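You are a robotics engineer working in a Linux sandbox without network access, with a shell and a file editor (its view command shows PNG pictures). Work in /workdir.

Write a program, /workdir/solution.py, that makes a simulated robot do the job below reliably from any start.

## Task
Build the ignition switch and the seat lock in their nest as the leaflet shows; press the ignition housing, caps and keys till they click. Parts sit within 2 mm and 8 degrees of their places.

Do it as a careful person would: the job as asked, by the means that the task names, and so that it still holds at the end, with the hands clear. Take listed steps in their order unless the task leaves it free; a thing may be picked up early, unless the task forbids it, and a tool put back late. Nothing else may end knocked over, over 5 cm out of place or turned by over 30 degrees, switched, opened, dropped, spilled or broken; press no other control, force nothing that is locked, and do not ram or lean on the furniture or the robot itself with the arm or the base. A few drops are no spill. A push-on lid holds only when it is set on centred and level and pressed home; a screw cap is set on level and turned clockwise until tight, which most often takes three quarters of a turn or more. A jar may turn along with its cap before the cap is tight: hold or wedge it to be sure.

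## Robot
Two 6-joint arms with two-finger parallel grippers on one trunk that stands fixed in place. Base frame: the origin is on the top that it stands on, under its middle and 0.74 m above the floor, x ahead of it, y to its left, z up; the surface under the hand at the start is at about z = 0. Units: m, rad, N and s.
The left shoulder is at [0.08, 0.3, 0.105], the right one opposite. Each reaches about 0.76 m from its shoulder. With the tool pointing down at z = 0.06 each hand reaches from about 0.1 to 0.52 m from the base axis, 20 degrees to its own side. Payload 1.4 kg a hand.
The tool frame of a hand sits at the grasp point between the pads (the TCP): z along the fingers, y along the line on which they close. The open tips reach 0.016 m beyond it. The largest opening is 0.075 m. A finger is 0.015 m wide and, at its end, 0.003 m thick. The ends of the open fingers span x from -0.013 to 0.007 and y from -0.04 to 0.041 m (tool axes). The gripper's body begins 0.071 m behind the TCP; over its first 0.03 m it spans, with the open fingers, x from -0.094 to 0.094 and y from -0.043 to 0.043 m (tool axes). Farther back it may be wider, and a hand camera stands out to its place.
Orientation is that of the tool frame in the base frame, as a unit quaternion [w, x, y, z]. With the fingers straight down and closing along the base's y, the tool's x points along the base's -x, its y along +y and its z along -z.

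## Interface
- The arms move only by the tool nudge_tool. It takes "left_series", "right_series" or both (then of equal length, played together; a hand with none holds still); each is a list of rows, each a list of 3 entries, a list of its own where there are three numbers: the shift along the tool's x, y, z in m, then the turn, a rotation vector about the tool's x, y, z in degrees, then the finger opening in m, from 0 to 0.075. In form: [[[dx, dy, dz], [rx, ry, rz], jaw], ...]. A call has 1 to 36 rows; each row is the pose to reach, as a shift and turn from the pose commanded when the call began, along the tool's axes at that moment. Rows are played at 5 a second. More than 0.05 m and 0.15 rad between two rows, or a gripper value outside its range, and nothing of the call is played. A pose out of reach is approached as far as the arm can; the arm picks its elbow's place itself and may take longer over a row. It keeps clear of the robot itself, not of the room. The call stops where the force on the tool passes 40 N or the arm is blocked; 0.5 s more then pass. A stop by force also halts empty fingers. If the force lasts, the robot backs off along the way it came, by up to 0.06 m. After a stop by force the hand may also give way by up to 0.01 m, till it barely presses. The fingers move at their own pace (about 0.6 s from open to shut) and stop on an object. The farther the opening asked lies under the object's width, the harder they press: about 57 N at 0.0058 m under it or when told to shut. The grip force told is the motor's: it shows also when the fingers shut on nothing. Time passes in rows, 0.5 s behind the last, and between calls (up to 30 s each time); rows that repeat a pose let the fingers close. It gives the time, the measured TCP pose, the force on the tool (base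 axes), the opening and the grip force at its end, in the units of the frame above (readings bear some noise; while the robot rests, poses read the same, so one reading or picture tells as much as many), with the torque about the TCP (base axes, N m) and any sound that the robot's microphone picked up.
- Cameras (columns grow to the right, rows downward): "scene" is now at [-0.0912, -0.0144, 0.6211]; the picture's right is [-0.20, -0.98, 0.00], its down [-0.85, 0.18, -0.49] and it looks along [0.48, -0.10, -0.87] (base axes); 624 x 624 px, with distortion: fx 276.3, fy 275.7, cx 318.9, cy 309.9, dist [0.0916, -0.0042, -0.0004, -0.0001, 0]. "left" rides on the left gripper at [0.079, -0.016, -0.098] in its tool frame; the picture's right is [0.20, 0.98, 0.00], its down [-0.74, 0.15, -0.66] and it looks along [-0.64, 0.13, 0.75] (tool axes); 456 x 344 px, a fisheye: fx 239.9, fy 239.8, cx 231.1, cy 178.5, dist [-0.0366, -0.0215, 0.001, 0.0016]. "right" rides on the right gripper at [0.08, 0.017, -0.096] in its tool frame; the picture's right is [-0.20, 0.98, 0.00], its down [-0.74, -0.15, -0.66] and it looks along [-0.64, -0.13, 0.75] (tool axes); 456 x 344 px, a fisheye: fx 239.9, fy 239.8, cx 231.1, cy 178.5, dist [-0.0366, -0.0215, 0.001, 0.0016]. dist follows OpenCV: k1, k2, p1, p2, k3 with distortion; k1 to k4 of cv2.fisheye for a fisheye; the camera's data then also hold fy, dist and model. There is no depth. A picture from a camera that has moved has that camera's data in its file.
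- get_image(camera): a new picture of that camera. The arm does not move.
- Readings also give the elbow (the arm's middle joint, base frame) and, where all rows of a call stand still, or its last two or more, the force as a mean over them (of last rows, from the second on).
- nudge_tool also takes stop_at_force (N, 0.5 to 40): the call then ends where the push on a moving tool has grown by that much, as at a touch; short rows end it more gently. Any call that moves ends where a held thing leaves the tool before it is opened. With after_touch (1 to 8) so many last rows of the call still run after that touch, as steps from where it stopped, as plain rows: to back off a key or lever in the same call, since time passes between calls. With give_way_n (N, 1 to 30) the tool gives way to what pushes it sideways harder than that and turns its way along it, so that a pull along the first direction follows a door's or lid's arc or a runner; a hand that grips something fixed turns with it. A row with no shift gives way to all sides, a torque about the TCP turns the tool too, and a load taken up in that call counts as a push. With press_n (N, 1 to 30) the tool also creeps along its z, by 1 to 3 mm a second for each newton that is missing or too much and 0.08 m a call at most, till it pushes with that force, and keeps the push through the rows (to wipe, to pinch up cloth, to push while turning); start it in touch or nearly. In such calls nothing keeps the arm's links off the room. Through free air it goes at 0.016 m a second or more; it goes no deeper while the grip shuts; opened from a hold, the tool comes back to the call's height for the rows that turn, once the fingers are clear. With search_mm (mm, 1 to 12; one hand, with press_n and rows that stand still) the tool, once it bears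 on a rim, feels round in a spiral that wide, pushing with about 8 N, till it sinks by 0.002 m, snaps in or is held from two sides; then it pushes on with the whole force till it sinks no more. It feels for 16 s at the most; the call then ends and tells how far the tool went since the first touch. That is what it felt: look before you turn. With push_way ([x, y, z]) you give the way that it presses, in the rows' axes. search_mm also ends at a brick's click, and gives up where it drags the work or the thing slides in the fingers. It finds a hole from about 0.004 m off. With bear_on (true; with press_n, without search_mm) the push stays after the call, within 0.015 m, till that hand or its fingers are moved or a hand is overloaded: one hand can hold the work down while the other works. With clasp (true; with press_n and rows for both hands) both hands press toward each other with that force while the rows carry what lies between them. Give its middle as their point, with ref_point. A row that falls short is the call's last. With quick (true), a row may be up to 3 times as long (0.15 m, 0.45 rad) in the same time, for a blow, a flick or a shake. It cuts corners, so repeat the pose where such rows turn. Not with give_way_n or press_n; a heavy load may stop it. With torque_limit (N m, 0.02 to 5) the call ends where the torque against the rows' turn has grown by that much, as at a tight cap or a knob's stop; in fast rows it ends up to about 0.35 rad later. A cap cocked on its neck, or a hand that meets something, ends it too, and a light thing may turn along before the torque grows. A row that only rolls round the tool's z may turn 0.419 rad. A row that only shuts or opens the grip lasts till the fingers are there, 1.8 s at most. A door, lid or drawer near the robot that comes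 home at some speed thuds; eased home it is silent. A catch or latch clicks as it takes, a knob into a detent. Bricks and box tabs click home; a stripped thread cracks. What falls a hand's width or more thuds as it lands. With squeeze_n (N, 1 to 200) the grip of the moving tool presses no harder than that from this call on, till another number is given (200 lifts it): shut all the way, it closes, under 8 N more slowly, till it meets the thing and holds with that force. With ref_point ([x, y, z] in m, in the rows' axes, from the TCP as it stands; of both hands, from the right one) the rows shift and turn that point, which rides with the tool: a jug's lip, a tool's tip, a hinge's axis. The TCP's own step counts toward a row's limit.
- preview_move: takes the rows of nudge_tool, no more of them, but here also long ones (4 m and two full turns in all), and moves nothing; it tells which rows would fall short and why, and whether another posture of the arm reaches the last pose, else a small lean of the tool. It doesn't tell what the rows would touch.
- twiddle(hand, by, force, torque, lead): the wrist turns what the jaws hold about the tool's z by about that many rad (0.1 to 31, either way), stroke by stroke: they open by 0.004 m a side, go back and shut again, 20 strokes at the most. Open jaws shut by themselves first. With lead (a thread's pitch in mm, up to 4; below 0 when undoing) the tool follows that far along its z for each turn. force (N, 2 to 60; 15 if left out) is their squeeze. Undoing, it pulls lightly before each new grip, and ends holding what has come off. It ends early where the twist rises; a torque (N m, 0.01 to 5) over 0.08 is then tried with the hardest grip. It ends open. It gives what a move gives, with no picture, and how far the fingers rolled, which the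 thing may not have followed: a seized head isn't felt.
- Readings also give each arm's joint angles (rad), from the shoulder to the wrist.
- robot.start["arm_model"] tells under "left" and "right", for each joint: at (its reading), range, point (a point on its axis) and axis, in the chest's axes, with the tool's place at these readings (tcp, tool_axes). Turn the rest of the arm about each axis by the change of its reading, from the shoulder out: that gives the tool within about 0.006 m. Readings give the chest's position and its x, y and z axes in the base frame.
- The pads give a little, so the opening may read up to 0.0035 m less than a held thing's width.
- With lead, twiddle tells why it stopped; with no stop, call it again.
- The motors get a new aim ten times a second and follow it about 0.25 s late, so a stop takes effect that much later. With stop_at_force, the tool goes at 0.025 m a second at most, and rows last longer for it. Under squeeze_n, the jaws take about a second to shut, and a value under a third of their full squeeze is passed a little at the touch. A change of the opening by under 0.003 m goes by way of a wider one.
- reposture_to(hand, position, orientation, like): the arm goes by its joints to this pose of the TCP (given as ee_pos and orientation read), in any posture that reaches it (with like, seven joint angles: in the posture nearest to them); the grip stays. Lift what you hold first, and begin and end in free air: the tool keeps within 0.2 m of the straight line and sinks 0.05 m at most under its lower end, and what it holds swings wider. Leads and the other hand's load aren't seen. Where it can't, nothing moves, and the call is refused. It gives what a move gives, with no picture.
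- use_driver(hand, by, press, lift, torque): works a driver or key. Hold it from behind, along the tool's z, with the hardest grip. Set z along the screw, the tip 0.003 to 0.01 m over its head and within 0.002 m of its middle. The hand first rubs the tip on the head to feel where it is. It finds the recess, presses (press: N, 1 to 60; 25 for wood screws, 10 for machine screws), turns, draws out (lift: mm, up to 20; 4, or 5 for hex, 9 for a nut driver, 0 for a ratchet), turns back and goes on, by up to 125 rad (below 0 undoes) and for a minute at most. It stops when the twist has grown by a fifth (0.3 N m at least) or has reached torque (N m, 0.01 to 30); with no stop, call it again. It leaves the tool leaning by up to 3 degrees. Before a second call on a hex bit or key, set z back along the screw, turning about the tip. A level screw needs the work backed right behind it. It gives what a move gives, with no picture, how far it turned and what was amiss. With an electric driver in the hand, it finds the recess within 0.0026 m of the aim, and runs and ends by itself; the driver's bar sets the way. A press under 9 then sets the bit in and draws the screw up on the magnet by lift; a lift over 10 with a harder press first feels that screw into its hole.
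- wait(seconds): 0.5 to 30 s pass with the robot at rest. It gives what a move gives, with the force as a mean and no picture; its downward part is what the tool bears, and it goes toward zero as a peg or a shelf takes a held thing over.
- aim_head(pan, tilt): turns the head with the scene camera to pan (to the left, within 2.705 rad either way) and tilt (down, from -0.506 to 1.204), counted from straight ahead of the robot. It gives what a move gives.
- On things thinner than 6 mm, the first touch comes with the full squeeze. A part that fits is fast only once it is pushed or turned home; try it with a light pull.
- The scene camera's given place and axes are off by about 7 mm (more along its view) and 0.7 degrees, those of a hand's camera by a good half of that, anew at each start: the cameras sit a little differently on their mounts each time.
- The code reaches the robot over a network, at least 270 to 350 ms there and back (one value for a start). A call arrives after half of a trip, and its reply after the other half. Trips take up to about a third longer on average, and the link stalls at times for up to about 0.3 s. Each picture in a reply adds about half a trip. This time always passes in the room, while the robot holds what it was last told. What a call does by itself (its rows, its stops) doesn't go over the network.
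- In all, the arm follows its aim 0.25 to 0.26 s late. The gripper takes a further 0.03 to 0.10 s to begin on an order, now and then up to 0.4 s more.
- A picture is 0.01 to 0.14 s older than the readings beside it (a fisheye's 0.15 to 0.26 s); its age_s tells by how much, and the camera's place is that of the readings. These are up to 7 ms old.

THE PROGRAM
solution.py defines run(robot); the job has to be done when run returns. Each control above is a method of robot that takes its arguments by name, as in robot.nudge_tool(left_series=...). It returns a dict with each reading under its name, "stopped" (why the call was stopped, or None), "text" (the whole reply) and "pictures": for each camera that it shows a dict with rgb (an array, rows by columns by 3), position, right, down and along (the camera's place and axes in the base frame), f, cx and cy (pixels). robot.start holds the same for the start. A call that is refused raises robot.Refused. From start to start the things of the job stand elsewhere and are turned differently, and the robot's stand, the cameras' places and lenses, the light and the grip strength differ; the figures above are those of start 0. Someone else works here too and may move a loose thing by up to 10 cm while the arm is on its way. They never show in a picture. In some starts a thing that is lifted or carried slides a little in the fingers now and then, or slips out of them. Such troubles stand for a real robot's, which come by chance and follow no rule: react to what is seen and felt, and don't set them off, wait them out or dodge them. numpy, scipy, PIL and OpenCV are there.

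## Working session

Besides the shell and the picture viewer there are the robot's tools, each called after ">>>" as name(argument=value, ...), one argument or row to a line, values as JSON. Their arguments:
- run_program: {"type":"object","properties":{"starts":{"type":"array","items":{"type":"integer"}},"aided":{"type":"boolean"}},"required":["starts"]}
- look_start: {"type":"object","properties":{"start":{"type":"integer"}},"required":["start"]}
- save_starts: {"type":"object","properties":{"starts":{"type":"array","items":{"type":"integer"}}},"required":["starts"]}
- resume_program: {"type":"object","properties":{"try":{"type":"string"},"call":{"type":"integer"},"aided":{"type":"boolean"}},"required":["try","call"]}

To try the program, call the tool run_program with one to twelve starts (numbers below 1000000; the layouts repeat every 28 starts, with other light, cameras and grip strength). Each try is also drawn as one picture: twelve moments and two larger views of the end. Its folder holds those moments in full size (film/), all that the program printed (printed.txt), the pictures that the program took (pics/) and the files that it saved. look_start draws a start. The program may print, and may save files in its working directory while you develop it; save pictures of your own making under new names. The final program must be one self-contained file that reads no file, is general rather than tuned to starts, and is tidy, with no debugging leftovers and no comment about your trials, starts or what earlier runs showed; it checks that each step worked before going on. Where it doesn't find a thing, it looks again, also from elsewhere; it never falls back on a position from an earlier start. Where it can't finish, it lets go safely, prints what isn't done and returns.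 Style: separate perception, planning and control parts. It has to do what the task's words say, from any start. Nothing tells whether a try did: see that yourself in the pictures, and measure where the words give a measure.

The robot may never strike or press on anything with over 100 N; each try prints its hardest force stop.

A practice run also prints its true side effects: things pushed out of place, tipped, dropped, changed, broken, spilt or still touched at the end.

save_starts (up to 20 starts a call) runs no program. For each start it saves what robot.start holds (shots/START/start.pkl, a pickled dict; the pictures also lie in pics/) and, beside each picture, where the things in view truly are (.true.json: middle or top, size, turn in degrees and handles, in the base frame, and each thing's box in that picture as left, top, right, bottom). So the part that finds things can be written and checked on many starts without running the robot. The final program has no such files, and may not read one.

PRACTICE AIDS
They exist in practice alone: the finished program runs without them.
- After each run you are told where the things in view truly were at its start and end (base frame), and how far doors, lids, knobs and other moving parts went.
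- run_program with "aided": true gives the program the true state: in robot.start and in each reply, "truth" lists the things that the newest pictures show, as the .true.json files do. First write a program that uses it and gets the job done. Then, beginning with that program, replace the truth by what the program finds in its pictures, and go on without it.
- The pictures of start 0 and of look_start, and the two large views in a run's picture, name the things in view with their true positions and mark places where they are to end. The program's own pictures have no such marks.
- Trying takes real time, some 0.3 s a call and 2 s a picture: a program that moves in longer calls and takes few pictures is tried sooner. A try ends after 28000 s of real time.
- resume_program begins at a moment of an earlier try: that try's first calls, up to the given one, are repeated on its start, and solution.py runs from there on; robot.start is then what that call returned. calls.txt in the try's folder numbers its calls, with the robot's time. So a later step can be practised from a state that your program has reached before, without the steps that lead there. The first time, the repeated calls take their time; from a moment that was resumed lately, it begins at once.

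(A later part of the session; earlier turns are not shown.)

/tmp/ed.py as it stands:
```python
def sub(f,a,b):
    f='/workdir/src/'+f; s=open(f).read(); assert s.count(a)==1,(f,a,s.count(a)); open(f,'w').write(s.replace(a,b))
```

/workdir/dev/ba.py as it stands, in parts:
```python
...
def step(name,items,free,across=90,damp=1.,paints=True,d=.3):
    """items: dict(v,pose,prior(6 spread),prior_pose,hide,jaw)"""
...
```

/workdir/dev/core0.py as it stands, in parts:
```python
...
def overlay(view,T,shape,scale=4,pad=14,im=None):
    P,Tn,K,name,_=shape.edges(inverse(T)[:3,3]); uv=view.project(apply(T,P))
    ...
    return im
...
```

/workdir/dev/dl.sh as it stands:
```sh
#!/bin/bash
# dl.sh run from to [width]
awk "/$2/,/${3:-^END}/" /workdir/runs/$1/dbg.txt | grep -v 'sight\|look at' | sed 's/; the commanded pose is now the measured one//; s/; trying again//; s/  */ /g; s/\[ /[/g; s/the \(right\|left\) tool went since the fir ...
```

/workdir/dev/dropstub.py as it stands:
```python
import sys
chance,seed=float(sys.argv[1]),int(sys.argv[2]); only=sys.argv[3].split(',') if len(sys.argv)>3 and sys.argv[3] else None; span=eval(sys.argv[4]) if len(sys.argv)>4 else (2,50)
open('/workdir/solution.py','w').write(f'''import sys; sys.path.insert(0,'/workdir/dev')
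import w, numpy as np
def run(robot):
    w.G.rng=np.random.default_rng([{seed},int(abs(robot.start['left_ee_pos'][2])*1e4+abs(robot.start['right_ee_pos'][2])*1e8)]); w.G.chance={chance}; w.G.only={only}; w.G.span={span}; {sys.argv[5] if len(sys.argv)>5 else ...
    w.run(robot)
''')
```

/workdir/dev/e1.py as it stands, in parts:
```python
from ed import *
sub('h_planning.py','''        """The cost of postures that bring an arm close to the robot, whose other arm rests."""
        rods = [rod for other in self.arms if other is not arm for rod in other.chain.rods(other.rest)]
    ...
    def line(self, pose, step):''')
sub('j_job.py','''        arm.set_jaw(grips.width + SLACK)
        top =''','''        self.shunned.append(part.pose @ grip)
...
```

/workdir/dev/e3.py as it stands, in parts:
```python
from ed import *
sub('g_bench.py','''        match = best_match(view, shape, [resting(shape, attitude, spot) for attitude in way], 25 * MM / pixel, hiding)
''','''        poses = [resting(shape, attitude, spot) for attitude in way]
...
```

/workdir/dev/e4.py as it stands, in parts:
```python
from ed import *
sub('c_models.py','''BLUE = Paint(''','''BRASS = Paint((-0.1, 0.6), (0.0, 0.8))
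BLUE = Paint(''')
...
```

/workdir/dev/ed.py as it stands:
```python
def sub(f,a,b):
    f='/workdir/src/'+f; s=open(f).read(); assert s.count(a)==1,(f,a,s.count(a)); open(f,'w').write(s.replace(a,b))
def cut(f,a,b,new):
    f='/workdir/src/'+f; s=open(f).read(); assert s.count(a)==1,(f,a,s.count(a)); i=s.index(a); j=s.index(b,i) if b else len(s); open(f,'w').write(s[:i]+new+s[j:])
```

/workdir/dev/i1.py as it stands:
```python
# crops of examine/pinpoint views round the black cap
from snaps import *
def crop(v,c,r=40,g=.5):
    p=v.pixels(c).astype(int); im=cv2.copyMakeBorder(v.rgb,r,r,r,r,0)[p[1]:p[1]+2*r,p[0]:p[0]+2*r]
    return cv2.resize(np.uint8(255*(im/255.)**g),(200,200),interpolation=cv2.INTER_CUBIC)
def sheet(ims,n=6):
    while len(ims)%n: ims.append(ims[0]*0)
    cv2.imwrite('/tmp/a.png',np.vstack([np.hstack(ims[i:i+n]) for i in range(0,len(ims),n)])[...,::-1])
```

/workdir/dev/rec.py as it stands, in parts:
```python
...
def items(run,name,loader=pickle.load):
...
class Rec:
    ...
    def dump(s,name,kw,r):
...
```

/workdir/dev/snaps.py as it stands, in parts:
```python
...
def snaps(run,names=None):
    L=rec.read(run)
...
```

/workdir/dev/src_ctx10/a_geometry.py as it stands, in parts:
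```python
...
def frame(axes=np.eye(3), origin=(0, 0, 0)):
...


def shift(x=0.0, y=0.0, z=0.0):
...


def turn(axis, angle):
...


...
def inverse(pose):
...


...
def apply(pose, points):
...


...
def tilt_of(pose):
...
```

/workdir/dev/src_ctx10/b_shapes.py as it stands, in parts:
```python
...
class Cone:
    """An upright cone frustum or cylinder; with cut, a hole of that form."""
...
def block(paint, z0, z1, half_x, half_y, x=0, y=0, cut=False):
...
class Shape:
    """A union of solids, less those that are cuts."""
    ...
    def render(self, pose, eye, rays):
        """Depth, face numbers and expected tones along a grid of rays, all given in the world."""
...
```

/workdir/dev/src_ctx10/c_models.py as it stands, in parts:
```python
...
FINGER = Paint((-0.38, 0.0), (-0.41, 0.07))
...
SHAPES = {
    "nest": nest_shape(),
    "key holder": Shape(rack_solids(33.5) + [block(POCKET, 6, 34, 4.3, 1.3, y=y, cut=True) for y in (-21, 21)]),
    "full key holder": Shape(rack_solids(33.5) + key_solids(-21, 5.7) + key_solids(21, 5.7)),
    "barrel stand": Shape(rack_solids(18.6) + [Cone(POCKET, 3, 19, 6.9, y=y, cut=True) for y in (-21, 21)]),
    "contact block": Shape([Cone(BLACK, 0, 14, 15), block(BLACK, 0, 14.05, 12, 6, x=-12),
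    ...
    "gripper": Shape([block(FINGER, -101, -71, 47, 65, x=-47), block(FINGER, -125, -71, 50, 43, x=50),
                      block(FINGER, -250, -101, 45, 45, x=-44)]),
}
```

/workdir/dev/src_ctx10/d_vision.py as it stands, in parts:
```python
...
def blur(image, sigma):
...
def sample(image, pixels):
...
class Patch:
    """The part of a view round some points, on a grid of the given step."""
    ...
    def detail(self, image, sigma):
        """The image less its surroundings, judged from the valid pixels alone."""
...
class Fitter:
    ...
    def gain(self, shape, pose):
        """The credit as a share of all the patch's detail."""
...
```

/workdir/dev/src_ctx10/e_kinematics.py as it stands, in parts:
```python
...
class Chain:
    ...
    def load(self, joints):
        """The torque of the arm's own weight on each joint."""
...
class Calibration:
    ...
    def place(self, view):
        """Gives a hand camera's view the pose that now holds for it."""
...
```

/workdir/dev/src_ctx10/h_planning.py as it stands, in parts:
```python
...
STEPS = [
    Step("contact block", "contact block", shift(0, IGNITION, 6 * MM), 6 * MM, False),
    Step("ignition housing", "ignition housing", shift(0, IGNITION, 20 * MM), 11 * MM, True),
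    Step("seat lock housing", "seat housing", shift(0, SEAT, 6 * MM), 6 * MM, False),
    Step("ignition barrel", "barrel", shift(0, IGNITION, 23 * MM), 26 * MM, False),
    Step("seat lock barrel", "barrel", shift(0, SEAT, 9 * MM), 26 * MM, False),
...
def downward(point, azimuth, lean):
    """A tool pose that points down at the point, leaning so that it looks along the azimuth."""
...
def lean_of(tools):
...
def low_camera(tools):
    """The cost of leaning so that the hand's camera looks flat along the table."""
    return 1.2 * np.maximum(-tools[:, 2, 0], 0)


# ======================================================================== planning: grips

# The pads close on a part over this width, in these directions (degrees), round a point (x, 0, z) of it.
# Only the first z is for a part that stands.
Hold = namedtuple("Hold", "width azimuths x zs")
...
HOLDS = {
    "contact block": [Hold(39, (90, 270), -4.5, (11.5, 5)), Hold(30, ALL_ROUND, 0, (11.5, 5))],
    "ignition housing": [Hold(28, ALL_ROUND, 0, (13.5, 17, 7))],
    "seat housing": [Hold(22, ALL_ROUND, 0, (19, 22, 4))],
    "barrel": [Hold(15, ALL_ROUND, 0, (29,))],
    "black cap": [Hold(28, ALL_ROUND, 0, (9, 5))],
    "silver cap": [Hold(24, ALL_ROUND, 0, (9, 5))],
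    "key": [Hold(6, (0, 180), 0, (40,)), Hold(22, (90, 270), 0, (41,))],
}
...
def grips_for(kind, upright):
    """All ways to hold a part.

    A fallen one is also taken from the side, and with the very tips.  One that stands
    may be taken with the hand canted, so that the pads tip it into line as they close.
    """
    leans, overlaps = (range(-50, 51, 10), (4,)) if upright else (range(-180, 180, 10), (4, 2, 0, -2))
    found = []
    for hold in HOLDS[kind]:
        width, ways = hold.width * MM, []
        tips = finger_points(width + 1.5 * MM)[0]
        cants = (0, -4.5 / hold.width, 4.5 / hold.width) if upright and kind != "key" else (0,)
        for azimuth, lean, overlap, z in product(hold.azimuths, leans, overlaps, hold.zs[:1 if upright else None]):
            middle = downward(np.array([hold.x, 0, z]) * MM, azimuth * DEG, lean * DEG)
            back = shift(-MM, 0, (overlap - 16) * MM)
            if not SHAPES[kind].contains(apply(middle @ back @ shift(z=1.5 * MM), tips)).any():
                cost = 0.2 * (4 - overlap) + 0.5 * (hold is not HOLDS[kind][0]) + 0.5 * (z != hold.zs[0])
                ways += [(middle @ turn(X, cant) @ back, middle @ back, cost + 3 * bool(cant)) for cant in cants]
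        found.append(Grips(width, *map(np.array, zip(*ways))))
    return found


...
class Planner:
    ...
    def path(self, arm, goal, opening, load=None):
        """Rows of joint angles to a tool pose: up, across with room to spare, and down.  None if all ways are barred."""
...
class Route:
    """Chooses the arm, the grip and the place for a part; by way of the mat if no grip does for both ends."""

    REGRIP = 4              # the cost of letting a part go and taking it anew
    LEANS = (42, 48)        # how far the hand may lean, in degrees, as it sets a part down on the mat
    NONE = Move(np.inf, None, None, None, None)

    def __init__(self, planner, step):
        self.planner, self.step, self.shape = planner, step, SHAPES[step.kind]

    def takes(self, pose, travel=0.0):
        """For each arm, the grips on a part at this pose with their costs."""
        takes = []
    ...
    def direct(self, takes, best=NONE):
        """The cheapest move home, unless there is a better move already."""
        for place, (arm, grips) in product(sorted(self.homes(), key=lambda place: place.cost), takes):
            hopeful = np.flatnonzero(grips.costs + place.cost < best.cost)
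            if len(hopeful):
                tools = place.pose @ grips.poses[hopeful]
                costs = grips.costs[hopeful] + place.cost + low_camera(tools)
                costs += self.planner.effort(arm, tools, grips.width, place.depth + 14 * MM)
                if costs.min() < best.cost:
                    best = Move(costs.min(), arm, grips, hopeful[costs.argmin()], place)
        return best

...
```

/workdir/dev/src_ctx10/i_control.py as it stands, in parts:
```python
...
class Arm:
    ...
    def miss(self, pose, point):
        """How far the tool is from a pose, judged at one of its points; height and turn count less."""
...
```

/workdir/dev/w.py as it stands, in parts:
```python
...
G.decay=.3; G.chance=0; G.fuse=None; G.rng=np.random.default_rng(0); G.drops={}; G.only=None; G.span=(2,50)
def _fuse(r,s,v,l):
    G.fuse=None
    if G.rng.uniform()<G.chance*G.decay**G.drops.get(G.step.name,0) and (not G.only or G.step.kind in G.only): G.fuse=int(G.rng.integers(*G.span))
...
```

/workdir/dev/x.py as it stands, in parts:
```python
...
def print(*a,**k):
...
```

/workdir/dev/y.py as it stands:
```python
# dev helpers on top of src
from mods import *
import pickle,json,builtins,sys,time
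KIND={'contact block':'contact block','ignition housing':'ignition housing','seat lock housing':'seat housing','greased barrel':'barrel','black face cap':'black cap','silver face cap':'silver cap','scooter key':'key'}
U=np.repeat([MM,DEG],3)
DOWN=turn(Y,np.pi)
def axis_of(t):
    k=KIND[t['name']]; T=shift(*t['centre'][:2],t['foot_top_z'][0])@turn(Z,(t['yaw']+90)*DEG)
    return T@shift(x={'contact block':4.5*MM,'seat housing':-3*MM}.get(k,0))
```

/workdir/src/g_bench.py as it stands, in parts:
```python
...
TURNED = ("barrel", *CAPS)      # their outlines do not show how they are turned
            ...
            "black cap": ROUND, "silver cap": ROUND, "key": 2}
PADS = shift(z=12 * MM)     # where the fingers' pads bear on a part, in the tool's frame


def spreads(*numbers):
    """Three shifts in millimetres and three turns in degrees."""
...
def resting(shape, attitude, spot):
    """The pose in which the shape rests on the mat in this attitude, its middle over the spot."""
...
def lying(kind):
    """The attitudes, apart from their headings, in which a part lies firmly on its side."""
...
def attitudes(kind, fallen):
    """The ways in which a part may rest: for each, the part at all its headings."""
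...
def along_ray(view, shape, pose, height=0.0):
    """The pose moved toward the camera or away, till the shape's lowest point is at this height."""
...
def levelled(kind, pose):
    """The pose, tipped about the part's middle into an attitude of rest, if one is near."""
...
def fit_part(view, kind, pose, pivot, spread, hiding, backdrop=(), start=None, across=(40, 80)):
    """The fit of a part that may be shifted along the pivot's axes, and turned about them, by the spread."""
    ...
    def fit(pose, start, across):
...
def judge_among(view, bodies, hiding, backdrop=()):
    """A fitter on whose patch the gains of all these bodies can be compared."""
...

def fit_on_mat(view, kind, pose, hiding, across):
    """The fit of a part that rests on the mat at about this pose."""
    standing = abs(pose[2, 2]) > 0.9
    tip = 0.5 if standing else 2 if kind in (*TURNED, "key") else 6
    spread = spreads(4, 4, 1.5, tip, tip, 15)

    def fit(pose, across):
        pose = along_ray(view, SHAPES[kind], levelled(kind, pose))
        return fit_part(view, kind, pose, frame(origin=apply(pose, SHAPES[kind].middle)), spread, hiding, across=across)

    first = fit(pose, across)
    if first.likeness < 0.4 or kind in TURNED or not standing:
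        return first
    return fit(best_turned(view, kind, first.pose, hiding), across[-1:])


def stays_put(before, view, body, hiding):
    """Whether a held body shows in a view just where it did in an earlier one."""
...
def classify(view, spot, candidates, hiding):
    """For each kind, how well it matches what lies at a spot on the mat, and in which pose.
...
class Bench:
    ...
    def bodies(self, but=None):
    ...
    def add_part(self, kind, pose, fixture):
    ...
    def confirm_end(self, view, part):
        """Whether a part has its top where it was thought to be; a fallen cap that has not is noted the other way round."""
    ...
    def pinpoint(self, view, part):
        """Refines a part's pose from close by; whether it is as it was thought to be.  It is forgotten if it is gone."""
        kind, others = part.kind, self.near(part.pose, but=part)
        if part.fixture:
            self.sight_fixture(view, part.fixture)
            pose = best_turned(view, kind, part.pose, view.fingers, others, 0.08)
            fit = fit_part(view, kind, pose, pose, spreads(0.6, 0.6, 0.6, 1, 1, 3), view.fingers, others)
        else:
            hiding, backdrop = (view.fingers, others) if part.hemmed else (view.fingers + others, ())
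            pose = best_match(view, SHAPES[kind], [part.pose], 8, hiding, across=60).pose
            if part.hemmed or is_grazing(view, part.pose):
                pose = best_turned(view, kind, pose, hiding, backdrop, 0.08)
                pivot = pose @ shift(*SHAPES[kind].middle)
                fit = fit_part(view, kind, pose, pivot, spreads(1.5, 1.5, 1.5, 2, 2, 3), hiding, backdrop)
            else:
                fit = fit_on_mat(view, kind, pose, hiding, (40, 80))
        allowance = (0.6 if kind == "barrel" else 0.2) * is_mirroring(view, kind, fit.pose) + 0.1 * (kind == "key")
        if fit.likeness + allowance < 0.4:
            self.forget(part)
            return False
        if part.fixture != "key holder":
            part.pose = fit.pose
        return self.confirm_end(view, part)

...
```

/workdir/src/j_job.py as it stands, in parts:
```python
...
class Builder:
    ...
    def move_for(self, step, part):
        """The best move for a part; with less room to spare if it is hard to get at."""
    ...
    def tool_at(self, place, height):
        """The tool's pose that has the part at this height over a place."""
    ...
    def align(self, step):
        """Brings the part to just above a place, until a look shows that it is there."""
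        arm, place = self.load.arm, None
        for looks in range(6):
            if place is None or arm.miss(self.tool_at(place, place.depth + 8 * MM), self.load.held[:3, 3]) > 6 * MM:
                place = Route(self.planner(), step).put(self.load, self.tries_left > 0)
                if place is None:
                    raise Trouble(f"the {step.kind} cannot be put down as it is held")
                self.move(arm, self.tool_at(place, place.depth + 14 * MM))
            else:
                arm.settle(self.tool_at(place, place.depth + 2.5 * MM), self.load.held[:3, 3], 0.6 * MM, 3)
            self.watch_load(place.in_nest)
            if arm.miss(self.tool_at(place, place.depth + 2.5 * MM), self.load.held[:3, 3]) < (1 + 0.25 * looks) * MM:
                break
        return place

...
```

```bash
cd /workdir/dev; cat > j3.py <<'E'
from y import *
import glob
from multiprocessing import Pool
fs=sorted(glob.glob('/workdir/runs/036_start1072/c*.pkl'),key=lambda s:int(s.split('/c')[-1][:-4]))
def one(st):
  B,nest,n=pickle.load(open(fs[st],'rb')); b=B.bench; k=STEPS[st].kind; sh=SHAPES[k]; R=[]
  for A in lying(k)[:2]+[turn(X,np.pi)]*(k not in('key','barrel')):
    out=[]; t0=time.time()
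    for yaw in range(0,360,90):
        pose=resting(sh,turn(Z,yaw*DEG)@A,(-.07,-.16)); b.add_part(k,pose,None); p=b.parts[-1]
        m=B.move_for(STEPS[st],p); b.parts.pop()
        out.append('%.0f'%m.cost+(' %.0f>%.0f%s'%(lean_of(pose@m.grips.poses[m.index])/DEG,lean_of(m.place.pose@m.grips.poses[m.index])/DEG,'N' if m.place.in_nest else 't%.0f'%(tilt_of(m.place.pose)/DEG)) if m.arm else ''))
    R.append('%s %s %s'%(k[:6],A[2,:3].round(1),' | '.join(out)))
  return '\n'.join(R)
with Pool(4) as p: print('\n'.join(p.map(one,(0,1,2,4,5,6,7,8))))
E
nproc; OMP_NUM_THREADS=1 python j3.py
cat > /tmp/e.py <<'E'
from ed import *
sub('c_models.py','''block(FINGER, -250, -101, 45, 45, x=-44)]),''','''block(FINGER, -250, -101, 45, 45, x=-44), block(FINGER, -71, -49, 23, 30, x=-69)]),''')
sub('h_planning.py','''Hold(22, (90, 270), 0, (41,))''','''Hold(22, (90, 270), 0, (39.5,))''')
sub('h_planning.py','''            middle = downward(np.array([hold.x, 0, z]) * MM, azimuth * DEG, lean * DEG)
''','''            if hold is HOLDS["key"][1]:     # only the fingers' leading corners meet the bow's thin edges
                z -= np.clip(20 * np.cos(lean * DEG), -5, 5)
            middle = downward(np.array([hold.x, 0, z]) * MM, azimuth * DEG, lean * DEG)
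''')
sub('h_planning.py','LEANS = (42, 48)    ','LEANS = (42, 48, 33)')
E
python /tmp/e.py; echo;  OMP_NUM_THREADS=1 python j3.py
```

```text
2
contac [ 0.3 -1.   0. ] 12 -20>42t28 | 10 -30>42t18 | 11 30>-42t18 | 11 30>-42t18
contac [0.3 1.  0. ] 12 -20>42t28 | 10 30>-42t18 | 11 30>-42t18 | 11 30>-42t18
contac [ 0.  0. -1.] 18 40>-42t98 | 22 40>-42t98 | 22 40>-42t98 | 18 40>-42t98
igniti [1.  0.3 0. ] 11 -20>42t28 | 9 -20>42t28 | 8 40>-42t8 | 8 40>-42t8
igniti [-1.   0.3  0. ] 11 -20>42t28 | 9 -20>42t28 | 8 40>-42t8 | 8 40>-42t8
igniti [ 0.  0. -1.] 15 40>-48t92 | 12 40>-48t92 | 15 40>-48t92 | 12 40>-48t92
seat h [ 1.  -0.3  0. ] 11 -20>42t28 | 9 -20>42t28 | 8 40>-42t8 | 8 40>-42t8
seat h [1.  0.3 0. ] 11 -20>42t28 | 9 -20>42t28 | 8 40>-42t8 | 8 40>-42t8
seat h [ 0.  0. -1.] 16 40>-42t98 | 18 40>-42t98 | 22 40>-42t98 | 17 -40>42t98
barrel [-1.   0.3  0. ] 13 -7>-10t90 | 10 27>-60N | 7 37>-50N | 7 37>-50N
black  [0.7 0.7 0. ] 11 -20>42t28 | 6 40>-50N | 4 30>-60N | 4 30>-60N
black  [ 0.  0. -1.] 14 -40>42t98 | 14 -40>42t98 | 14 -40>42t98 | 14 -40>42t98
silver [0.7 0.7 0. ] 11 10>10t90 | 7 40>-50N | 5 40>-50N | 5 40>-50N
silver [ 0.  0. -1.] 15 -40>42t98 | 15 -40>42t98 | 15 -40>42t98 | 15 -40>42t98
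key [-0. -1.  0.] 11 0>0t90 | 7 20>-70N | 6 20>-70N | 8 -40>50N
key [1. 0. 0.] 7 -20>70N | 6 -20>70N | 4 30>-60N | 4 30>-60N
key [-0. -1.  0.] 13 0>0t90 | 13 0>0t90 | 11 -40>50N | 8 -40>50N
key [1. 0. 0.] 9 0>0t90 | 9 0>0t90 | 5 40>-50N | 5 40>-50N

contac [ 0.3 -1.   0. ] 12 -20>42t28 | 10 -30>42t18 | 11 30>-33t27 | 11 30>-33t27
contac [0.3 1.  0. ] 12 -20>42t28 | 11 30>-33t27 | 11 30>-33t27 | 11 30>-33t27
contac [ 0.  0. -1.] 25 -40>42t98 | 24 40>-42t98 | 24 40>-42t98 | 24 40>-42t98
igniti [1.  0.3 0. ] 11 -20>42t28 | 10 -20>42t28 | 9 40>-33t17 | 9 40>-33t17
igniti [-1.   0.3  0. ] 11 -20>42t28 | 10 -20>42t28 | 9 40>-33t17 | 9 40>-33t17
igniti [ 0.  0. -1.] 15 40>-42t98 | 14 40>-42t98 | 15 40>-42t98 | 14 40>-42t98
seat h [ 1.  -0.3  0. ] 11 -20>42t28 | 10 -20>42t28 | 8 40>-33t17 | 8 40>-33t17
seat h [1.  0.3 0. ] 11 -20>42t28 | 10 -20>42t28 | 8 40>-33t17 | 8 40>-33t17
seat h [ 0.  0. -1.] 18 -40>42t98 | 25 40>-42t98 | 24 -40>42t98 | 19 -40>42t98
barrel [-1.   0.3  0. ] 13 -7>-10t90 | 10 37>-50N | 7 37>-50N | 7 37>-50N
black  [0.7 0.7 0. ] 11 -20>42t28 | 6 40>-50N | 5 40>-50N | 5 40>-50N
black  [ 0.  0. -1.] 16 40>-33t107 | 16 40>-33t107 | 16 40>-33t107 | 16 40>-33t107
silver [0.7 0.7 0. ] 11 -10>-10t90 | 7 40>-50N | 6 40>-50N | 6 40>-50N
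silver [ 0.  0. -1.] 17 40>-33t107 | 17 40>-33t107 | 17 40>-33t107 | 17 40>-33t107
key [-0. -1.  0.] 12 0>0t90 | 8 30>-60N | 7 30>-60N | 10 -30>60N
key [1. 0. 0.] 7 -20>70N | 6 -20>70N | 4 30>-60N | 4 30>-60N
key [-0. -1.  0.] 13 0>0t90 | 13 0>0t90 | 10 -30>60N | 10 -30>60N
key [1. 0. 0.] 9 0>0t90 | 9 0>0t90 | 5 40>-50N | 5 40>-50N
```

```bash
cd /workdir; cat > /tmp/e.py <<'E'
from ed import *
sub('h_planning.py','''    return 1.2 * np.maximum(-tools[:, 2, 0], 0)
''','''    return 1.2 * np.maximum(-tools[:, 2, 0], 0)


def soft_wrist(tools):
    """The cost of pressing with a hand that leans so far that its wrist gives way."""
    return 18 * np.maximum(np.abs(lean_of(tools)) - 30 * DEG, 0)
''')
sub('h_planning.py','''place.cost + low_camera(tools)
''','''place.cost + low_camera(tools) + self.step.clicks * soft_wrist(tools)
''')
sub('j_job.py','''            if arm.miss(self.tool_at(place, place.depth + 2.5 * MM), self.load.held[:3, 3]) < (1 + 0.25 * looks) * MM:
''','''            tolerance = (1 + 0.25 * looks) * MM * (1 if place.in_nest else 3)
            if arm.miss(self.tool_at(place, place.depth + 2.5 * MM), self.load.held[:3, 3]) < tolerance:
''')
E
python /tmp/e.py; dev/dl.sh 035_start1053 '== seat lock barrel' '40 N' 150 | grep -v "survey" | tail -n +7 | head -30
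```

```text
!! seat lock barrel: dropped on purpose [149 310s]
 examine #151 [-100. -151.] d 105 barrel 0.78 silver 0.58 black 0.07 {err [3.4 1.3 0.1] yaw 88 tilt 89/88}
 examine #154 [-107. -149.] d 87 barrel 0.43 silver 0.15 black 0.08 {err [32. 25. -0.8] yaw 87 tilt 89/88}
 examine #157 [-130. -166.] d 65 barrel 0.56 silver 0.37 black 0.08 {err [23.1 17.5 -0.4] yaw 76 tilt 86/88}
 examine #157 [-170. -200.] d 21 barrel 0.16 black 0.11 silver 0.08 BLANK
 grip right cost 10.6 lean -14 > -10 STOPOVER 348s
 pinpoint #160 True -0.07 {err [24. 17.6 -0.1] yaw 76 tilt 86/88}
 taken #163 open 13.2 -2.06 [-0.3 0.7 0.5 1.1 -1.8 -0. ] {err [23.5 17.5 0.9] yaw 70 tilt 85/88}
 in hand #166 0.29 [0.9 0.2 -0.8 -0.4 1.3 2.3] {err [15.6 22.2 5. ] yaw 83 tilt 89/82} T [15.8 1.8 16.6]
 in hand #170 0.18 [0. -0. -0. -0.1 0.1 0.4] {err [15.5 23.3 4.9] yaw 87 tilt 90/81} T [16.8 2.4 16. ]
 in hand #174 0.27 [-0.1 -0. -0. -0. -0.1 0.1] {err [16. 24.2 4.5] yaw 87 tilt 90/82} T [17.8 2.6 15.7]
 aligned [-5.1 1.3 -0.2 0.1 0.1 0.2] 378s
 lowered True [-2.3 0.9 -0.3 0.1 0.2 0.2]
 [176 381s] stopped in row 1 (right hand): the force on the tool passed its limit at 40 N (the readings are from after the stop) 
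```

```bash
cd /workdir/dev; cat > j4.py <<'E'
from i1 import *
ims=[]
for name,b,v,a in snaps('035_start1053',['examine','pinpoint']):
    if v.n in (151,154,157,160) and len(ims)<8:
        b.fixtures={k:Body(SHAPES[k],p) for k,(s,p) in b.fixtures.items()}
        if name=='examine':
            m=classify(v,a[0],[('barrel',w) for w in attitudes('barrel',True)],v.fingers+b.bodies()); p=m['barrel'].pose; print(v.n,m['barrel'].score)
            if m['barrel'].score<.3: continue
        else: p=a[0].pose
        ims+=[overlay(v,SHAPES['barrel'],p,300),cv2.resize(v.rgb,(300,300))]
sheet(ims,4)
E
OMP_NUM_THREADS=1 python j4.py; grep -n "def best_match" -A42 ../src/d_vision.py
```

```text
151 0.7744142210953107
154 0.42127323428429153
157 0.5554706877385251
157 0.16915333108351502
103:def best_match(view, shape, poses, reach, hiding=(), across=28, toll=0.0):
104-    """Slides a rendering of each pose over the view by up to reach pixels, which costs the toll; the best one.
105-
106-    The score is 1 for a perfect likeness.  The pose is moved sideways as seen from the camera.
107-    """
108-    points = np.vstack([apply(pose, shape.corners) for pose in poses])
109-    step = max(0.8, view.size_of(Body(shape, poses[0])) / across)
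110-    model = Patch(view, points, 5 * step, step)
111-    model.valid[:] = 1
112-    slack = int(np.ceil(reach / step))
113-    seen = Patch(view, points, (5 + slack) * step, step, hiding)
114-    actual = seen.detail(blur(seen.tones, 0.6), 4)
115-    if any(a < m for a, m in zip(actual.shape, model.tones.shape)):
116-        return Match(-1, poses[0])
117-    power = (actual ** 2).sum(2)
118-    best = Match(-1, poses[0])
119-    for pose in poses:
120-        _, face, tones = shape.render(pose, view.eye, model.rays)
121-        support = cv2.dilate((face >= 0).astype(np.float32), np.ones((5, 5)))
122-        expected = model.detail(blur(tones, np.hypot(0.6, 0.8 / step)), 4) * support[..., None]
123-        energy = (expected ** 2).sum(2)
124-        shared, found, visible = (cv2.matchTemplate(a, b, cv2.TM_CCORR)
125-                                  for a, b in ((actual, expected), (power, support), (seen.valid, energy)))
126-        score = 2 * shared / (found + visible + 0.2 * (energy.sum() - visible) + 1e-6)
127-        moves = seen.low - model.low + np.dstack(np.indices(score.shape)[::-1]) * step
128-        _, top, _, where = cv2.minMaxLoc(score - toll * (moves ** 2).sum(2) / reach ** 2)
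129-        if top > best.score:
130-            middle = apply(pose, shape.middle)
131-            ray = view.rays(view.pixels(middle) + moves[where[::-1]])
132-            moved = view.eye + ray * np.linalg.norm(middle - view.eye) - middle
133-            best = Match(top, frame(origin=moved) @ pose)
134-    return best
135-
136-
137-Fit = namedtuple("Fit", "pose information likeness visible")
138-
139-
140-class Fitter:
141-    """Fits a shape's pose to a patch, in front of known bodies; each face's tone may differ from its paint."""
142-
143-    SHARPNESS = 0.8         # blur of the lens, in pixels
144-    SURROUND = 3.0          # tones are compared with their surroundings over so many grid steps
145-    PAINT_SPREAD = 0.2[ WARN:0@3.826] global loadsave.cpp:1063 imwrite_ Unsupported depth image for selected encoder is fallbacked to CV_8U.
```

View /tmp/a.png

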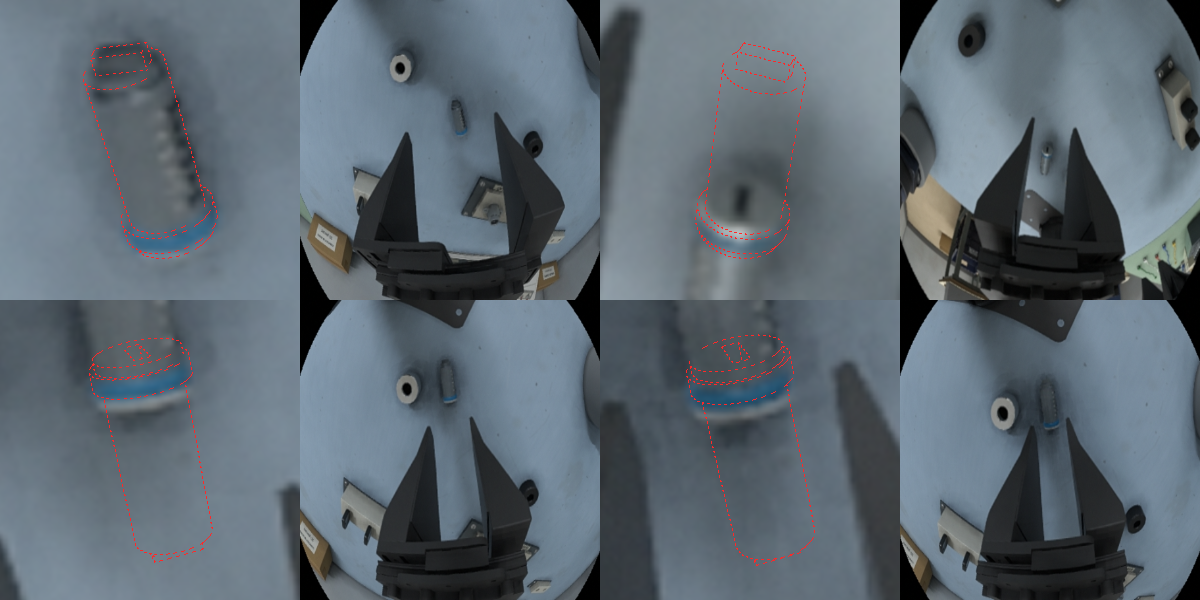

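```bash
cd /workdir/dev; cat > j5.py <<'E'
from snaps import *
import subprocess
if not os.path.exists('/tmp/lb.pkl'):
    R=[r.split('/')[-2] for r in subprocess.getoutput("grep -l 'barrel.*tilt [0-9]*/8[789]' /workdir/runs/0[23]*/dbg.txt").split()]; out=[]
    for run in R:
        for name,b,v,a in snaps(run,['examine','pinpoint']):
            sp=a[0] if name=='examine' else a[0].spot
            T=[t for t in v.truth if t[0]=='barrel' and t[2]>80 and t[3][2]<.009 and np.linalg.norm(t[3][:2]-sp)<.045]
            if T and (name=='examine' or a[0].kind=='barrel'):
                fx=[Body(SHAPES[k],p) for k,(s,p) in b.fixtures.items()]
                out.append((run,name,v,sp,None if name=='examine' else a[0].pose,[(k,p) for k,(s,p) in b.fixtures.items()],T[0]))
    pickle.dump(out,open('/tmp/lb.pkl','wb'))
res=[]
for run,name,v,sp,pose,fx,T in pickle.load(open('/tmp/lb.pkl','rb')):
    hid=v.fingers+[Body(SHAPES[k],p) for k,p in fx]
    if name=='examine':
        m=classify(v,sp,[('barrel',w) for w in attitudes('barrel',True)],hid).get('barrel')
        if not m: continue
        sc,p=m
    else: f=fit_on_mat(v,'barrel',pose,hid,(40,80)); sc,p=f.likeness,f.pose
    e=np.linalg.norm(apply(p,SHAPES['barrel'].middle)-T[3])/MM; res.append(e)
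    if e>5 or sc<.3: print(run,name,v.n,'%.2f err %.0f tilt %.0f'%(sc,e,tilt_of(p)/DEG))
print(len(res),np.median(res))
E
OMP_NUM_THREADS=1 python j5.py
cat > /tmp/e.py <<'E'
from ed import *
sub('g_bench.py','''    first = fit(pose, across)
    if first.likeness < 0.4 or kind in TURNED''','''    first = fit(pose, across)
    if kind == "barrel" and not standing:       # its collar fits well whichever way its shank points
        collar = shift(*apply(first.pose, Z * 31 * MM))
        fits = first, fit(collar @ turn(Z, np.pi) @ inverse(collar) @ first.pose, across)
        judge = judge_among(view, [Body(shape, each.pose) for each in fits], hiding)
        return max(fits, key=lambda each: judge.gain(shape, each.pose))
    if first.likeness < 0.4 or kind in TURNED''')
sub('g_bench.py','''    standing = abs(pose[2, 2]) > 0.9
''','''    shape, standing = SHAPES[kind], abs(pose[2, 2]) > 0.9
''')
sub('g_bench.py','''        pose = along_ray(view, SHAPES[kind], levelled(kind, pose))
        return fit_part(view, kind, pose, frame(origin=apply(pose, SHAPES[kind].middle)), spread, hiding, across=across)''','''        pose = along_ray(view, shape, levelled(kind, pose))
        return fit_part(view, kind, pose, frame(origin=apply(pose, shape.middle)), spread, hiding, across=across)''')
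sub('g_bench.py','''        if part.fixture != "key holder":
            part.pose = fit.pose
        return self.confirm_end(view, part)''','''        same_way = fit.pose[:3, 2] @ part.pose[:3, 2] > 0
        if part.fixture != "key holder":
            part.pose = fit.pose
        return same_way and self.confirm_end(view, part)''')
E
python /tmp/e.py; OMP_NUM_THREADS=1 python j5.py
```

```text
034_start1051 pinpoint 186 0.11 err 2 tilt 87
034_start1051 pinpoint 192 -0.05 err 2 tilt 85
034_start1051 pinpoint 212 0.26 err 3 tilt 87
034_start1053 pinpoint 148 0.04 err 2 tilt 89
034_start1053 examine 151 0.59 err 13 tilt 0
034_start1053 examine 153 0.56 err 17 tilt 0
034_start1053 pinpoint 157 0.31 err 17 tilt 0
034_start1053 pinpoint 160 0.39 err 18 tilt 0
034_start1053 pinpoint 172 0.06 err 2 tilt 90
034_start1053 pinpoint 188 0.12 err 1 tilt 88
034_start1053 pinpoint 196 -0.02 err 2 tilt 90
034_start1053 pinpoint 205 0.22 err 2 tilt 89
034_start1053 pinpoint 231 0.19 err 1 tilt 88
035_start1051 examine 197 0.63 err 28 tilt 88
035_start1051 pinpoint 220 0.64 err 24 tilt 87
035_start1051 pinpoint 223 0.61 err 25 tilt 87
035_start1053 examine 115 0.70 err 28 tilt 87
035_start1053 pinpoint 138 0.74 err 27 tilt 89
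035_start1053 pinpoint 141 0.77 err 23 tilt 87
035_start1053 examine 157 0.56 err 29 tilt 86
035_start1053 pinpoint 160 -0.05 err 30 tilt 86
035_start1056 examine 204 0.39 err 28 tilt 88
035_start1056 examine 232 0.49 err 20 tilt 0
035_start1056 examine 256 0.73 err 27 tilt 89
035_start1057 pinpoint 198 0.06 err 1 tilt 88
036_start1066 examine 237 0.14 err 17 tilt 0
90 1.6739916475119658
034_start1051 pinpoint 186 0.11 err 2 tilt 87
034_start1051 pinpoint 192 -0.05 err 2 tilt 85
034_start1051 pinpoint 212 0.26 err 3 tilt 87
034_start1053 examine 122 0.71 err 26 tilt 86
034_start1053 examine 144 0.75 err 26 tilt 86
034_start1053 pinpoint 148 0.35 err 26 tilt 86
034_start1053 examine 151 0.68 err 26 tilt 86
034_start1053 examine 151 0.67 err 27 tilt 86
034_start1053 examine 153 0.63 err 26 tilt 86
034_start1053 pinpoint 157 0.31 err 17 tilt 0
034_start1053 pinpoint 160 0.39 err 18 tilt 0
034_start1053 examine 166 0.71 err 27 tilt 86
034_start1053 pinpoint 172 0.25 err 26 tilt 86
034_start1053 pinpoint 186 0.64 err 28 tilt 87
034_start1053 pinpoint 188 0.53 err 27 tilt 87
034_start1053 examine 191 0.50 err 27 tilt 87
034_start1053 pinpoint 196 0.29 err 26 tilt 86
034_start1053 pinpoint 205 0.41 err 26 tilt 87
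034_start1053 examine 210 0.75 err 25 tilt 87
034_start1053 pinpoint 213 0.70 err 27 tilt 87
034_start1053 examine 224 0.72 err 26 tilt 86
034_start1053 pinpoint 231 0.19 err 1 tilt 88
035_start1051 pinpoint 223 0.61 err 25 tilt 87
035_start1053 examine 115 0.70 err 28 tilt 86
035_start1053 pinpoint 138 0.74 err 27 tilt 89
035_start1053 pinpoint 141 0.77 err 23 tilt 87
035_start1053 examine 157 0.56 err 29 tilt 86
035_start1053 examine 157 0.55 err 29 tilt 86
035_start1053 pinpoint 160 -0.05 err 30 tilt 86
035_start1056 examine 232 0.68 err 6 tilt 86
035_start1057 examine 169 0.76 err 26 tilt 87
035_start1057 pinpoint 198 0.13 err 27 tilt 86
035_start1057 examine 209 0.78 err 29 tilt 86
036_start1066 examine 237 0.15 err 17 tilt 0
90 2.3395627141273545
```

```bash
cd /workdir/dev; sed -n 1,100p ../src/d_vision.py
```

```text
# ======================================================================== perception: pictures

def blur(image, sigma):
    return cv2.GaussianBlur(image, (0, 0), sigma).reshape(image.shape)


def sample(image, pixels):
    return cv2.remap(image, pixels.astype(np.float32), None, cv2.INTER_LINEAR)


class View:
    """One picture: its lens, its camera's pose, and its colours as tones against the mat."""

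    GLARE = 1.8         # highlights are cut off at this multiple of the mat's colour
    HAND_ROWS = 262     # the gripper's body fills a hand camera's picture below this row

    def __init__(self, picture):
        u, _, vt = np.linalg.svd(np.array([picture["right"], picture["down"], picture["along"]]).T)
        self.pose = frame(u @ vt, picture["position"])
        self.focal = np.array([picture["f"], picture["fy"]])
        self.centre = np.array([picture["cx"], picture["cy"]])
        self.rgb = np.asarray(picture["rgb"], np.float32)
        self.valid = np.ones(self.rgb.shape[:2], np.float32)
        k, angle = picture["dist"], np.linspace(0, 1.15, 600)
        if picture["model"] == "fisheye":
            radius = angle * np.polyval([k[3], k[2], k[1], k[0], 1], angle ** 2)
            self.valid[self.rgb.max(2) < 3] = 0
            self.valid[self.HAND_ROWS:] = 0
        else:
            angle = angle[angle < 1.0]
            radius = np.tan(angle) * np.polyval([k[4], k[1], k[0], 1], np.tan(angle) ** 2)
        self.lens = angle, radius
        self.fingers, self.robot = [], []
        self.mat = self._mat_colour()
        light = np.minimum(self.rgb / self.mat, self.GLARE) ** 2
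        self.tones = np.dstack([(light.mean(2) - 1) / 2, light[..., 0] - light[..., 2]]).astype(np.float32)

    def _mat_colour(self):
        colours = self.rgb[::4, ::4][self.valid[::4, ::4] > 0]
        blueness = (colours[:, 2] - colours[:, 0]) / (colours.sum(1) + 60)
        return np.median(colours[blueness > np.percentile(blueness, 95) - 0.03], axis=0)

    @property
    def eye(self):
        return self.pose[:3, 3]

    def pixels(self, points):
        seen = apply(inverse(self.pose), points)
        off_axis = np.hypot(seen[..., 0], seen[..., 1]) + 1e-12
        radius = np.interp(np.arctan2(off_axis, seen[..., 2]), *self.lens, right=3)
        return seen[..., :2] * (radius / off_axis)[..., None] * self.focal + self.centre

    def rays(self, pixels):
        flat = (pixels - self.centre) / self.focal
        radius = np.hypot(flat[..., 0], flat[..., 1]) + 1e-12
        angle = np.interp(radius, *self.lens[::-1])
        seen = np.concatenate([flat * (np.sin(angle) / radius)[..., None], np.cos(angle)[..., None]], -1)
        return seen @ self.pose[:3, :3].T

    def on_level(self, pixels, height):
        rays = self.rays(pixels)
        return self.eye + rays * (height - self.eye[2]) / np.minimum(rays[..., 2:], -1e-3)

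    def size_of(self, body):
        """How many pixels across the body appears."""
        return np.ptp(self.pixels(apply(body.pose, body.shape.corners)), axis=0).max()

    def shows(self, point, border=0):
        u, v = self.pixels(point)
        rows, columns = self.valid.shape
        return border <= u < columns - border and border <= v < rows - border and self.valid[int(v), int(u)] > 0


class Patch:
    """The part of a view round some points, on a grid of the given step."""

    def __init__(self, view, points, margin, step, hiding=()):
        pixels = view.pixels(points)
        size = np.array(view.valid.shape[::-1])
        self.low = np.clip(pixels.min(0) - margin, -20, size - 10)
        self.step, self.view = step, view
        high = np.clip(pixels.max(0) + margin, self.low + 12 * step, size + 20)
        self.grid = np.dstack(np.meshgrid(*(np.arange(a, b, step) for a, b in zip(self.low, high))))
        self.rays = view.rays(self.grid).astype(np.float32)
        self.tones = sample(blur(view.tones, 0.45 * step) if step > 1.2 else view.tones, self.grid)
        valid = sample(view.valid, self.grid) > 0.99
        for body in hiding:
            valid &= body.shape.render(body.pose, view.eye, self.rays)[1] < 0
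        self.valid = cv2.erode(valid.astype(np.float32), np.ones((2 * int(np.ceil(2 / step)) + 1,) * 2))

    def detail(self, image, sigma):
        """The image less its surroundings, judged from the valid pixels alone."""
        valid = self.valid[..., None]
        return (image - blur(image * valid, sigma) / (blur(valid, sigma) + 1e-3)) * valid


Match = namedtuple("Match", "score pose")
score_of = attrgetter("score")
```

```bash
cd /workdir/dev; cat > j6.py <<'E'
from snaps import *
sh=SHAPES['barrel']; SH=Shape([Cone(GREASED,2,18,7.5)])
def unrest(view,pose,hid):
    patch=Patch(view,apply(pose,SH.corners),8,1,hid+[Body(Shape([Cone(BLUE,27,34,8.5)]),pose)])
    inside=(SH.render(pose,view.eye,patch.rays)[1]>=0)*patch.valid
    d=patch.detail(blur(patch.tones,1),4); t=blur(patch.tones,1)
    L=np.log(sample(view.rgb,patch.grid)+8); chroma=blur((L[...,0]-L[...,2])[...,None],1)
    ring=cv2.dilate(inside.astype(np.float32),np.ones((11,11)))*patch.valid*(1-inside)
    n=inside.sum()+1e-6
    return np.array([(np.abs(d).sum(2)*inside).sum()/n, (chroma[...,0]*inside).sum()/n-(chroma[...,0]*ring).sum()/(ring.sum()+1e-6), (chroma[...,0]*inside).sum()/n,n])
R=[]
for run,name,v,sp,pose,fx,T in pickle.load(open('/tmp/lb.pkl','rb')):
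    hid=v.fingers+[Body(SHAPES[k],p) for k,p in fx]
    if name=='examine':
        m=classify(v,sp,[('barrel',w) for w in attitudes('barrel',True)[1:2]],hid).get('barrel')
        if not m: continue
        p=m.pose
    else: p=fit_on_mat(v,'barrel',pose,hid,(40,80)).pose
    if abs(p[2,2])>.5: continue
    c=shift(*apply(p,Z*31*MM)); q=c@turn(Z,np.pi)@inverse(c)@p
    e=lambda p:np.linalg.norm(apply(p,sh.middle)-T[3])/MM
    if e(q)<e(p): p,q=q,p
    a,b=unrest(v,p,hid),unrest(v,q,hid); R.append([np.log(a[0]/b[0]),a[1]-b[1],a[2]-b[2]])
    if R[-1][0]<.3 or min(R[-1][1:])<.01: print(run,v.n,'%.0f'%e(p),np.round(R[-1],3),a[3].round(),b[3].round())
print(len(R),np.nanpercentile(R,[5,25,50],axis=0).round(3))
E
OMP_NUM_THREADS=1 python j6.py
```

```text
034_start1051 192 2 [1.139 0.009 0.057] 308.0 748.0
034_start1053 213 1 [ 0.997  0.018 -0.004] 730.0 218.0
035_start1051 223 3 [1.33  0.015 0.008] 950.0 303.0
035_start1053 141 6 [-0.132 -0.004 -0.006] 747.0 165.0
035_start1056 232 6 [ 0.997 -0.     0.033] 450.0 590.0
88 [[0.84  0.017 0.02 ]
 [1.152 0.042 0.045]
 [1.345 0.049 0.056]]
```

```bash
cd /workdir/dev; cat > /tmp/e.py <<'E'
from ed import *
cut('g_bench.py','''    if kind == "barrel" and not standing: ''','''    if first.likeness < 0.4 or kind in TURNED''','''    if kind == "barrel" and not standing:       # its collar fits well whichever way its shank points
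        collar = shift(*apply(first.pose, COLLAR.middle))
        other_way = collar @ turn(Z, np.pi) @ inverse(collar) @ first.pose
        if shank_contrast(view, other_way, hiding) > shank_contrast(view, first.pose, hiding):
            return fit(other_way, across)
''')
sub('g_bench.py','''def fit_on_mat(''','''def shank_contrast(view, pose, hiding):
    """How much there is to be seen where a barrel at this pose has its shank."""
    patch = Patch(view, apply(pose, SHANK.corners), 8, 1, [*hiding, Body(COLLAR, pose)])
    inside = (SHANK.render(pose, view.eye, patch.rays)[1] >= 0) * patch.valid
    return (np.abs(patch.detail(blur(patch.tones, 1), 4)).sum(2) * inside).sum() / (inside.sum() + 200)


def fit_on_mat(''')
sub('g_bench.py','''in the tool's frame

''','''in the tool's frame
SHANK, COLLAR = Shape([Cone(GREASED, 2, 18, 7.5)]), Shape([Cone(BLUE, 27.5, 34.5, 8.5)])    # a barrel's, with a margin

''')
E
python /tmp/e.py; OMP_NUM_THREADS=1 python j5.py
```

```text
034_start1051 pinpoint 186 0.11 err 2 tilt 87
034_start1051 pinpoint 192 -0.05 err 2 tilt 85
034_start1051 pinpoint 212 0.26 err 3 tilt 87
034_start1053 examine 122 0.71 err 26 tilt 86
034_start1053 examine 144 0.75 err 26 tilt 86
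034_start1053 pinpoint 148 0.35 err 26 tilt 86
034_start1053 examine 151 0.68 err 26 tilt 86
034_start1053 examine 151 0.67 err 27 tilt 86
034_start1053 examine 153 0.63 err 26 tilt 86
034_start1053 pinpoint 157 0.31 err 17 tilt 0
034_start1053 pinpoint 160 0.39 err 18 tilt 0
034_start1053 examine 166 0.71 err 27 tilt 86
034_start1053 pinpoint 172 0.25 err 26 tilt 86
034_start1053 pinpoint 186 0.64 err 28 tilt 87
034_start1053 pinpoint 188 0.53 err 27 tilt 87
034_start1053 examine 191 0.50 err 27 tilt 87
034_start1053 pinpoint 196 0.29 err 26 tilt 86
034_start1053 pinpoint 205 0.41 err 26 tilt 87
034_start1053 examine 210 0.75 err 25 tilt 87
034_start1053 pinpoint 213 0.70 err 27 tilt 87
034_start1053 examine 224 0.72 err 26 tilt 86
034_start1053 pinpoint 231 0.19 err 1 tilt 88
035_start1051 pinpoint 223 0.61 err 25 tilt 87
035_start1053 examine 115 0.70 err 28 tilt 86
035_start1053 pinpoint 138 0.74 err 27 tilt 89
035_start1053 pinpoint 141 0.77 err 23 tilt 87
035_start1053 examine 157 0.56 err 29 tilt 86
035_start1053 examine 157 0.55 err 29 tilt 86
035_start1053 pinpoint 160 -0.05 err 30 tilt 86
035_start1056 examine 232 0.68 err 6 tilt 86
035_start1057 examine 169 0.76 err 26 tilt 87
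035_start1057 pinpoint 198 0.13 err 27 tilt 86
035_start1057 examine 209 0.78 err 29 tilt 86
036_start1066 examine 237 0.15 err 17 tilt 0
90 2.3395627141273545Traceback (most recent call last):
  File "/tmp/e.py", line 2, in <module>
    cut('g_bench.py','''    if kind == "barrel" and not standing: ''','''    if first.likeness < 0.4 or kind in TURNED''','''    if kind == "barrel" and not standing:       # its collar fits well whichever way its shank points
    ^^^
NameError: name 'cut' is not defined
```

```bash
cd /workdir/dev; cp ed.py /tmp/ed.py; python /tmp/e.py && OMP_NUM_THREADS=1 python j5.py | grep -v "err [0-3] "
```

```text
034_start1053 examine 151 0.59 err 13 tilt 0
034_start1053 examine 153 0.56 err 17 tilt 0
034_start1053 pinpoint 157 0.31 err 17 tilt 0
034_start1053 pinpoint 160 0.39 err 18 tilt 0
035_start1053 examine 157 0.44 err 28 tilt 180
035_start1056 examine 232 0.68 err 6 tilt 86
035_start1056 pinpoint 244 0.16 err 32 tilt 88
036_start1066 examine 237 0.14 err 17 tilt 0
90 1.6436397860976786
```

```bash
cd /workdir/dev; python - <<'E'
from ed import *
sub('g_bench.py','> shank_contrast(view, first.pose, hiding):','> 1.3 * shank_contrast(view, first.pose, hiding):')
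E
sed -i 's/wrapm(Bench,.as_taken.,lambda r,s,v,l:/wrapm(Bench,"as_taken",lambda r,s,v,l,*a:/; s/^def _fuse(r,s,v,l):/def _fuse(r,s,v,l,*a):/' w.py; cd ..; python dev/dropstub.py 0 4 '' '(5,50)' 'w.G.tumble=("key","barrel"); w.G.allow=600'
```

```text
(no output)
```

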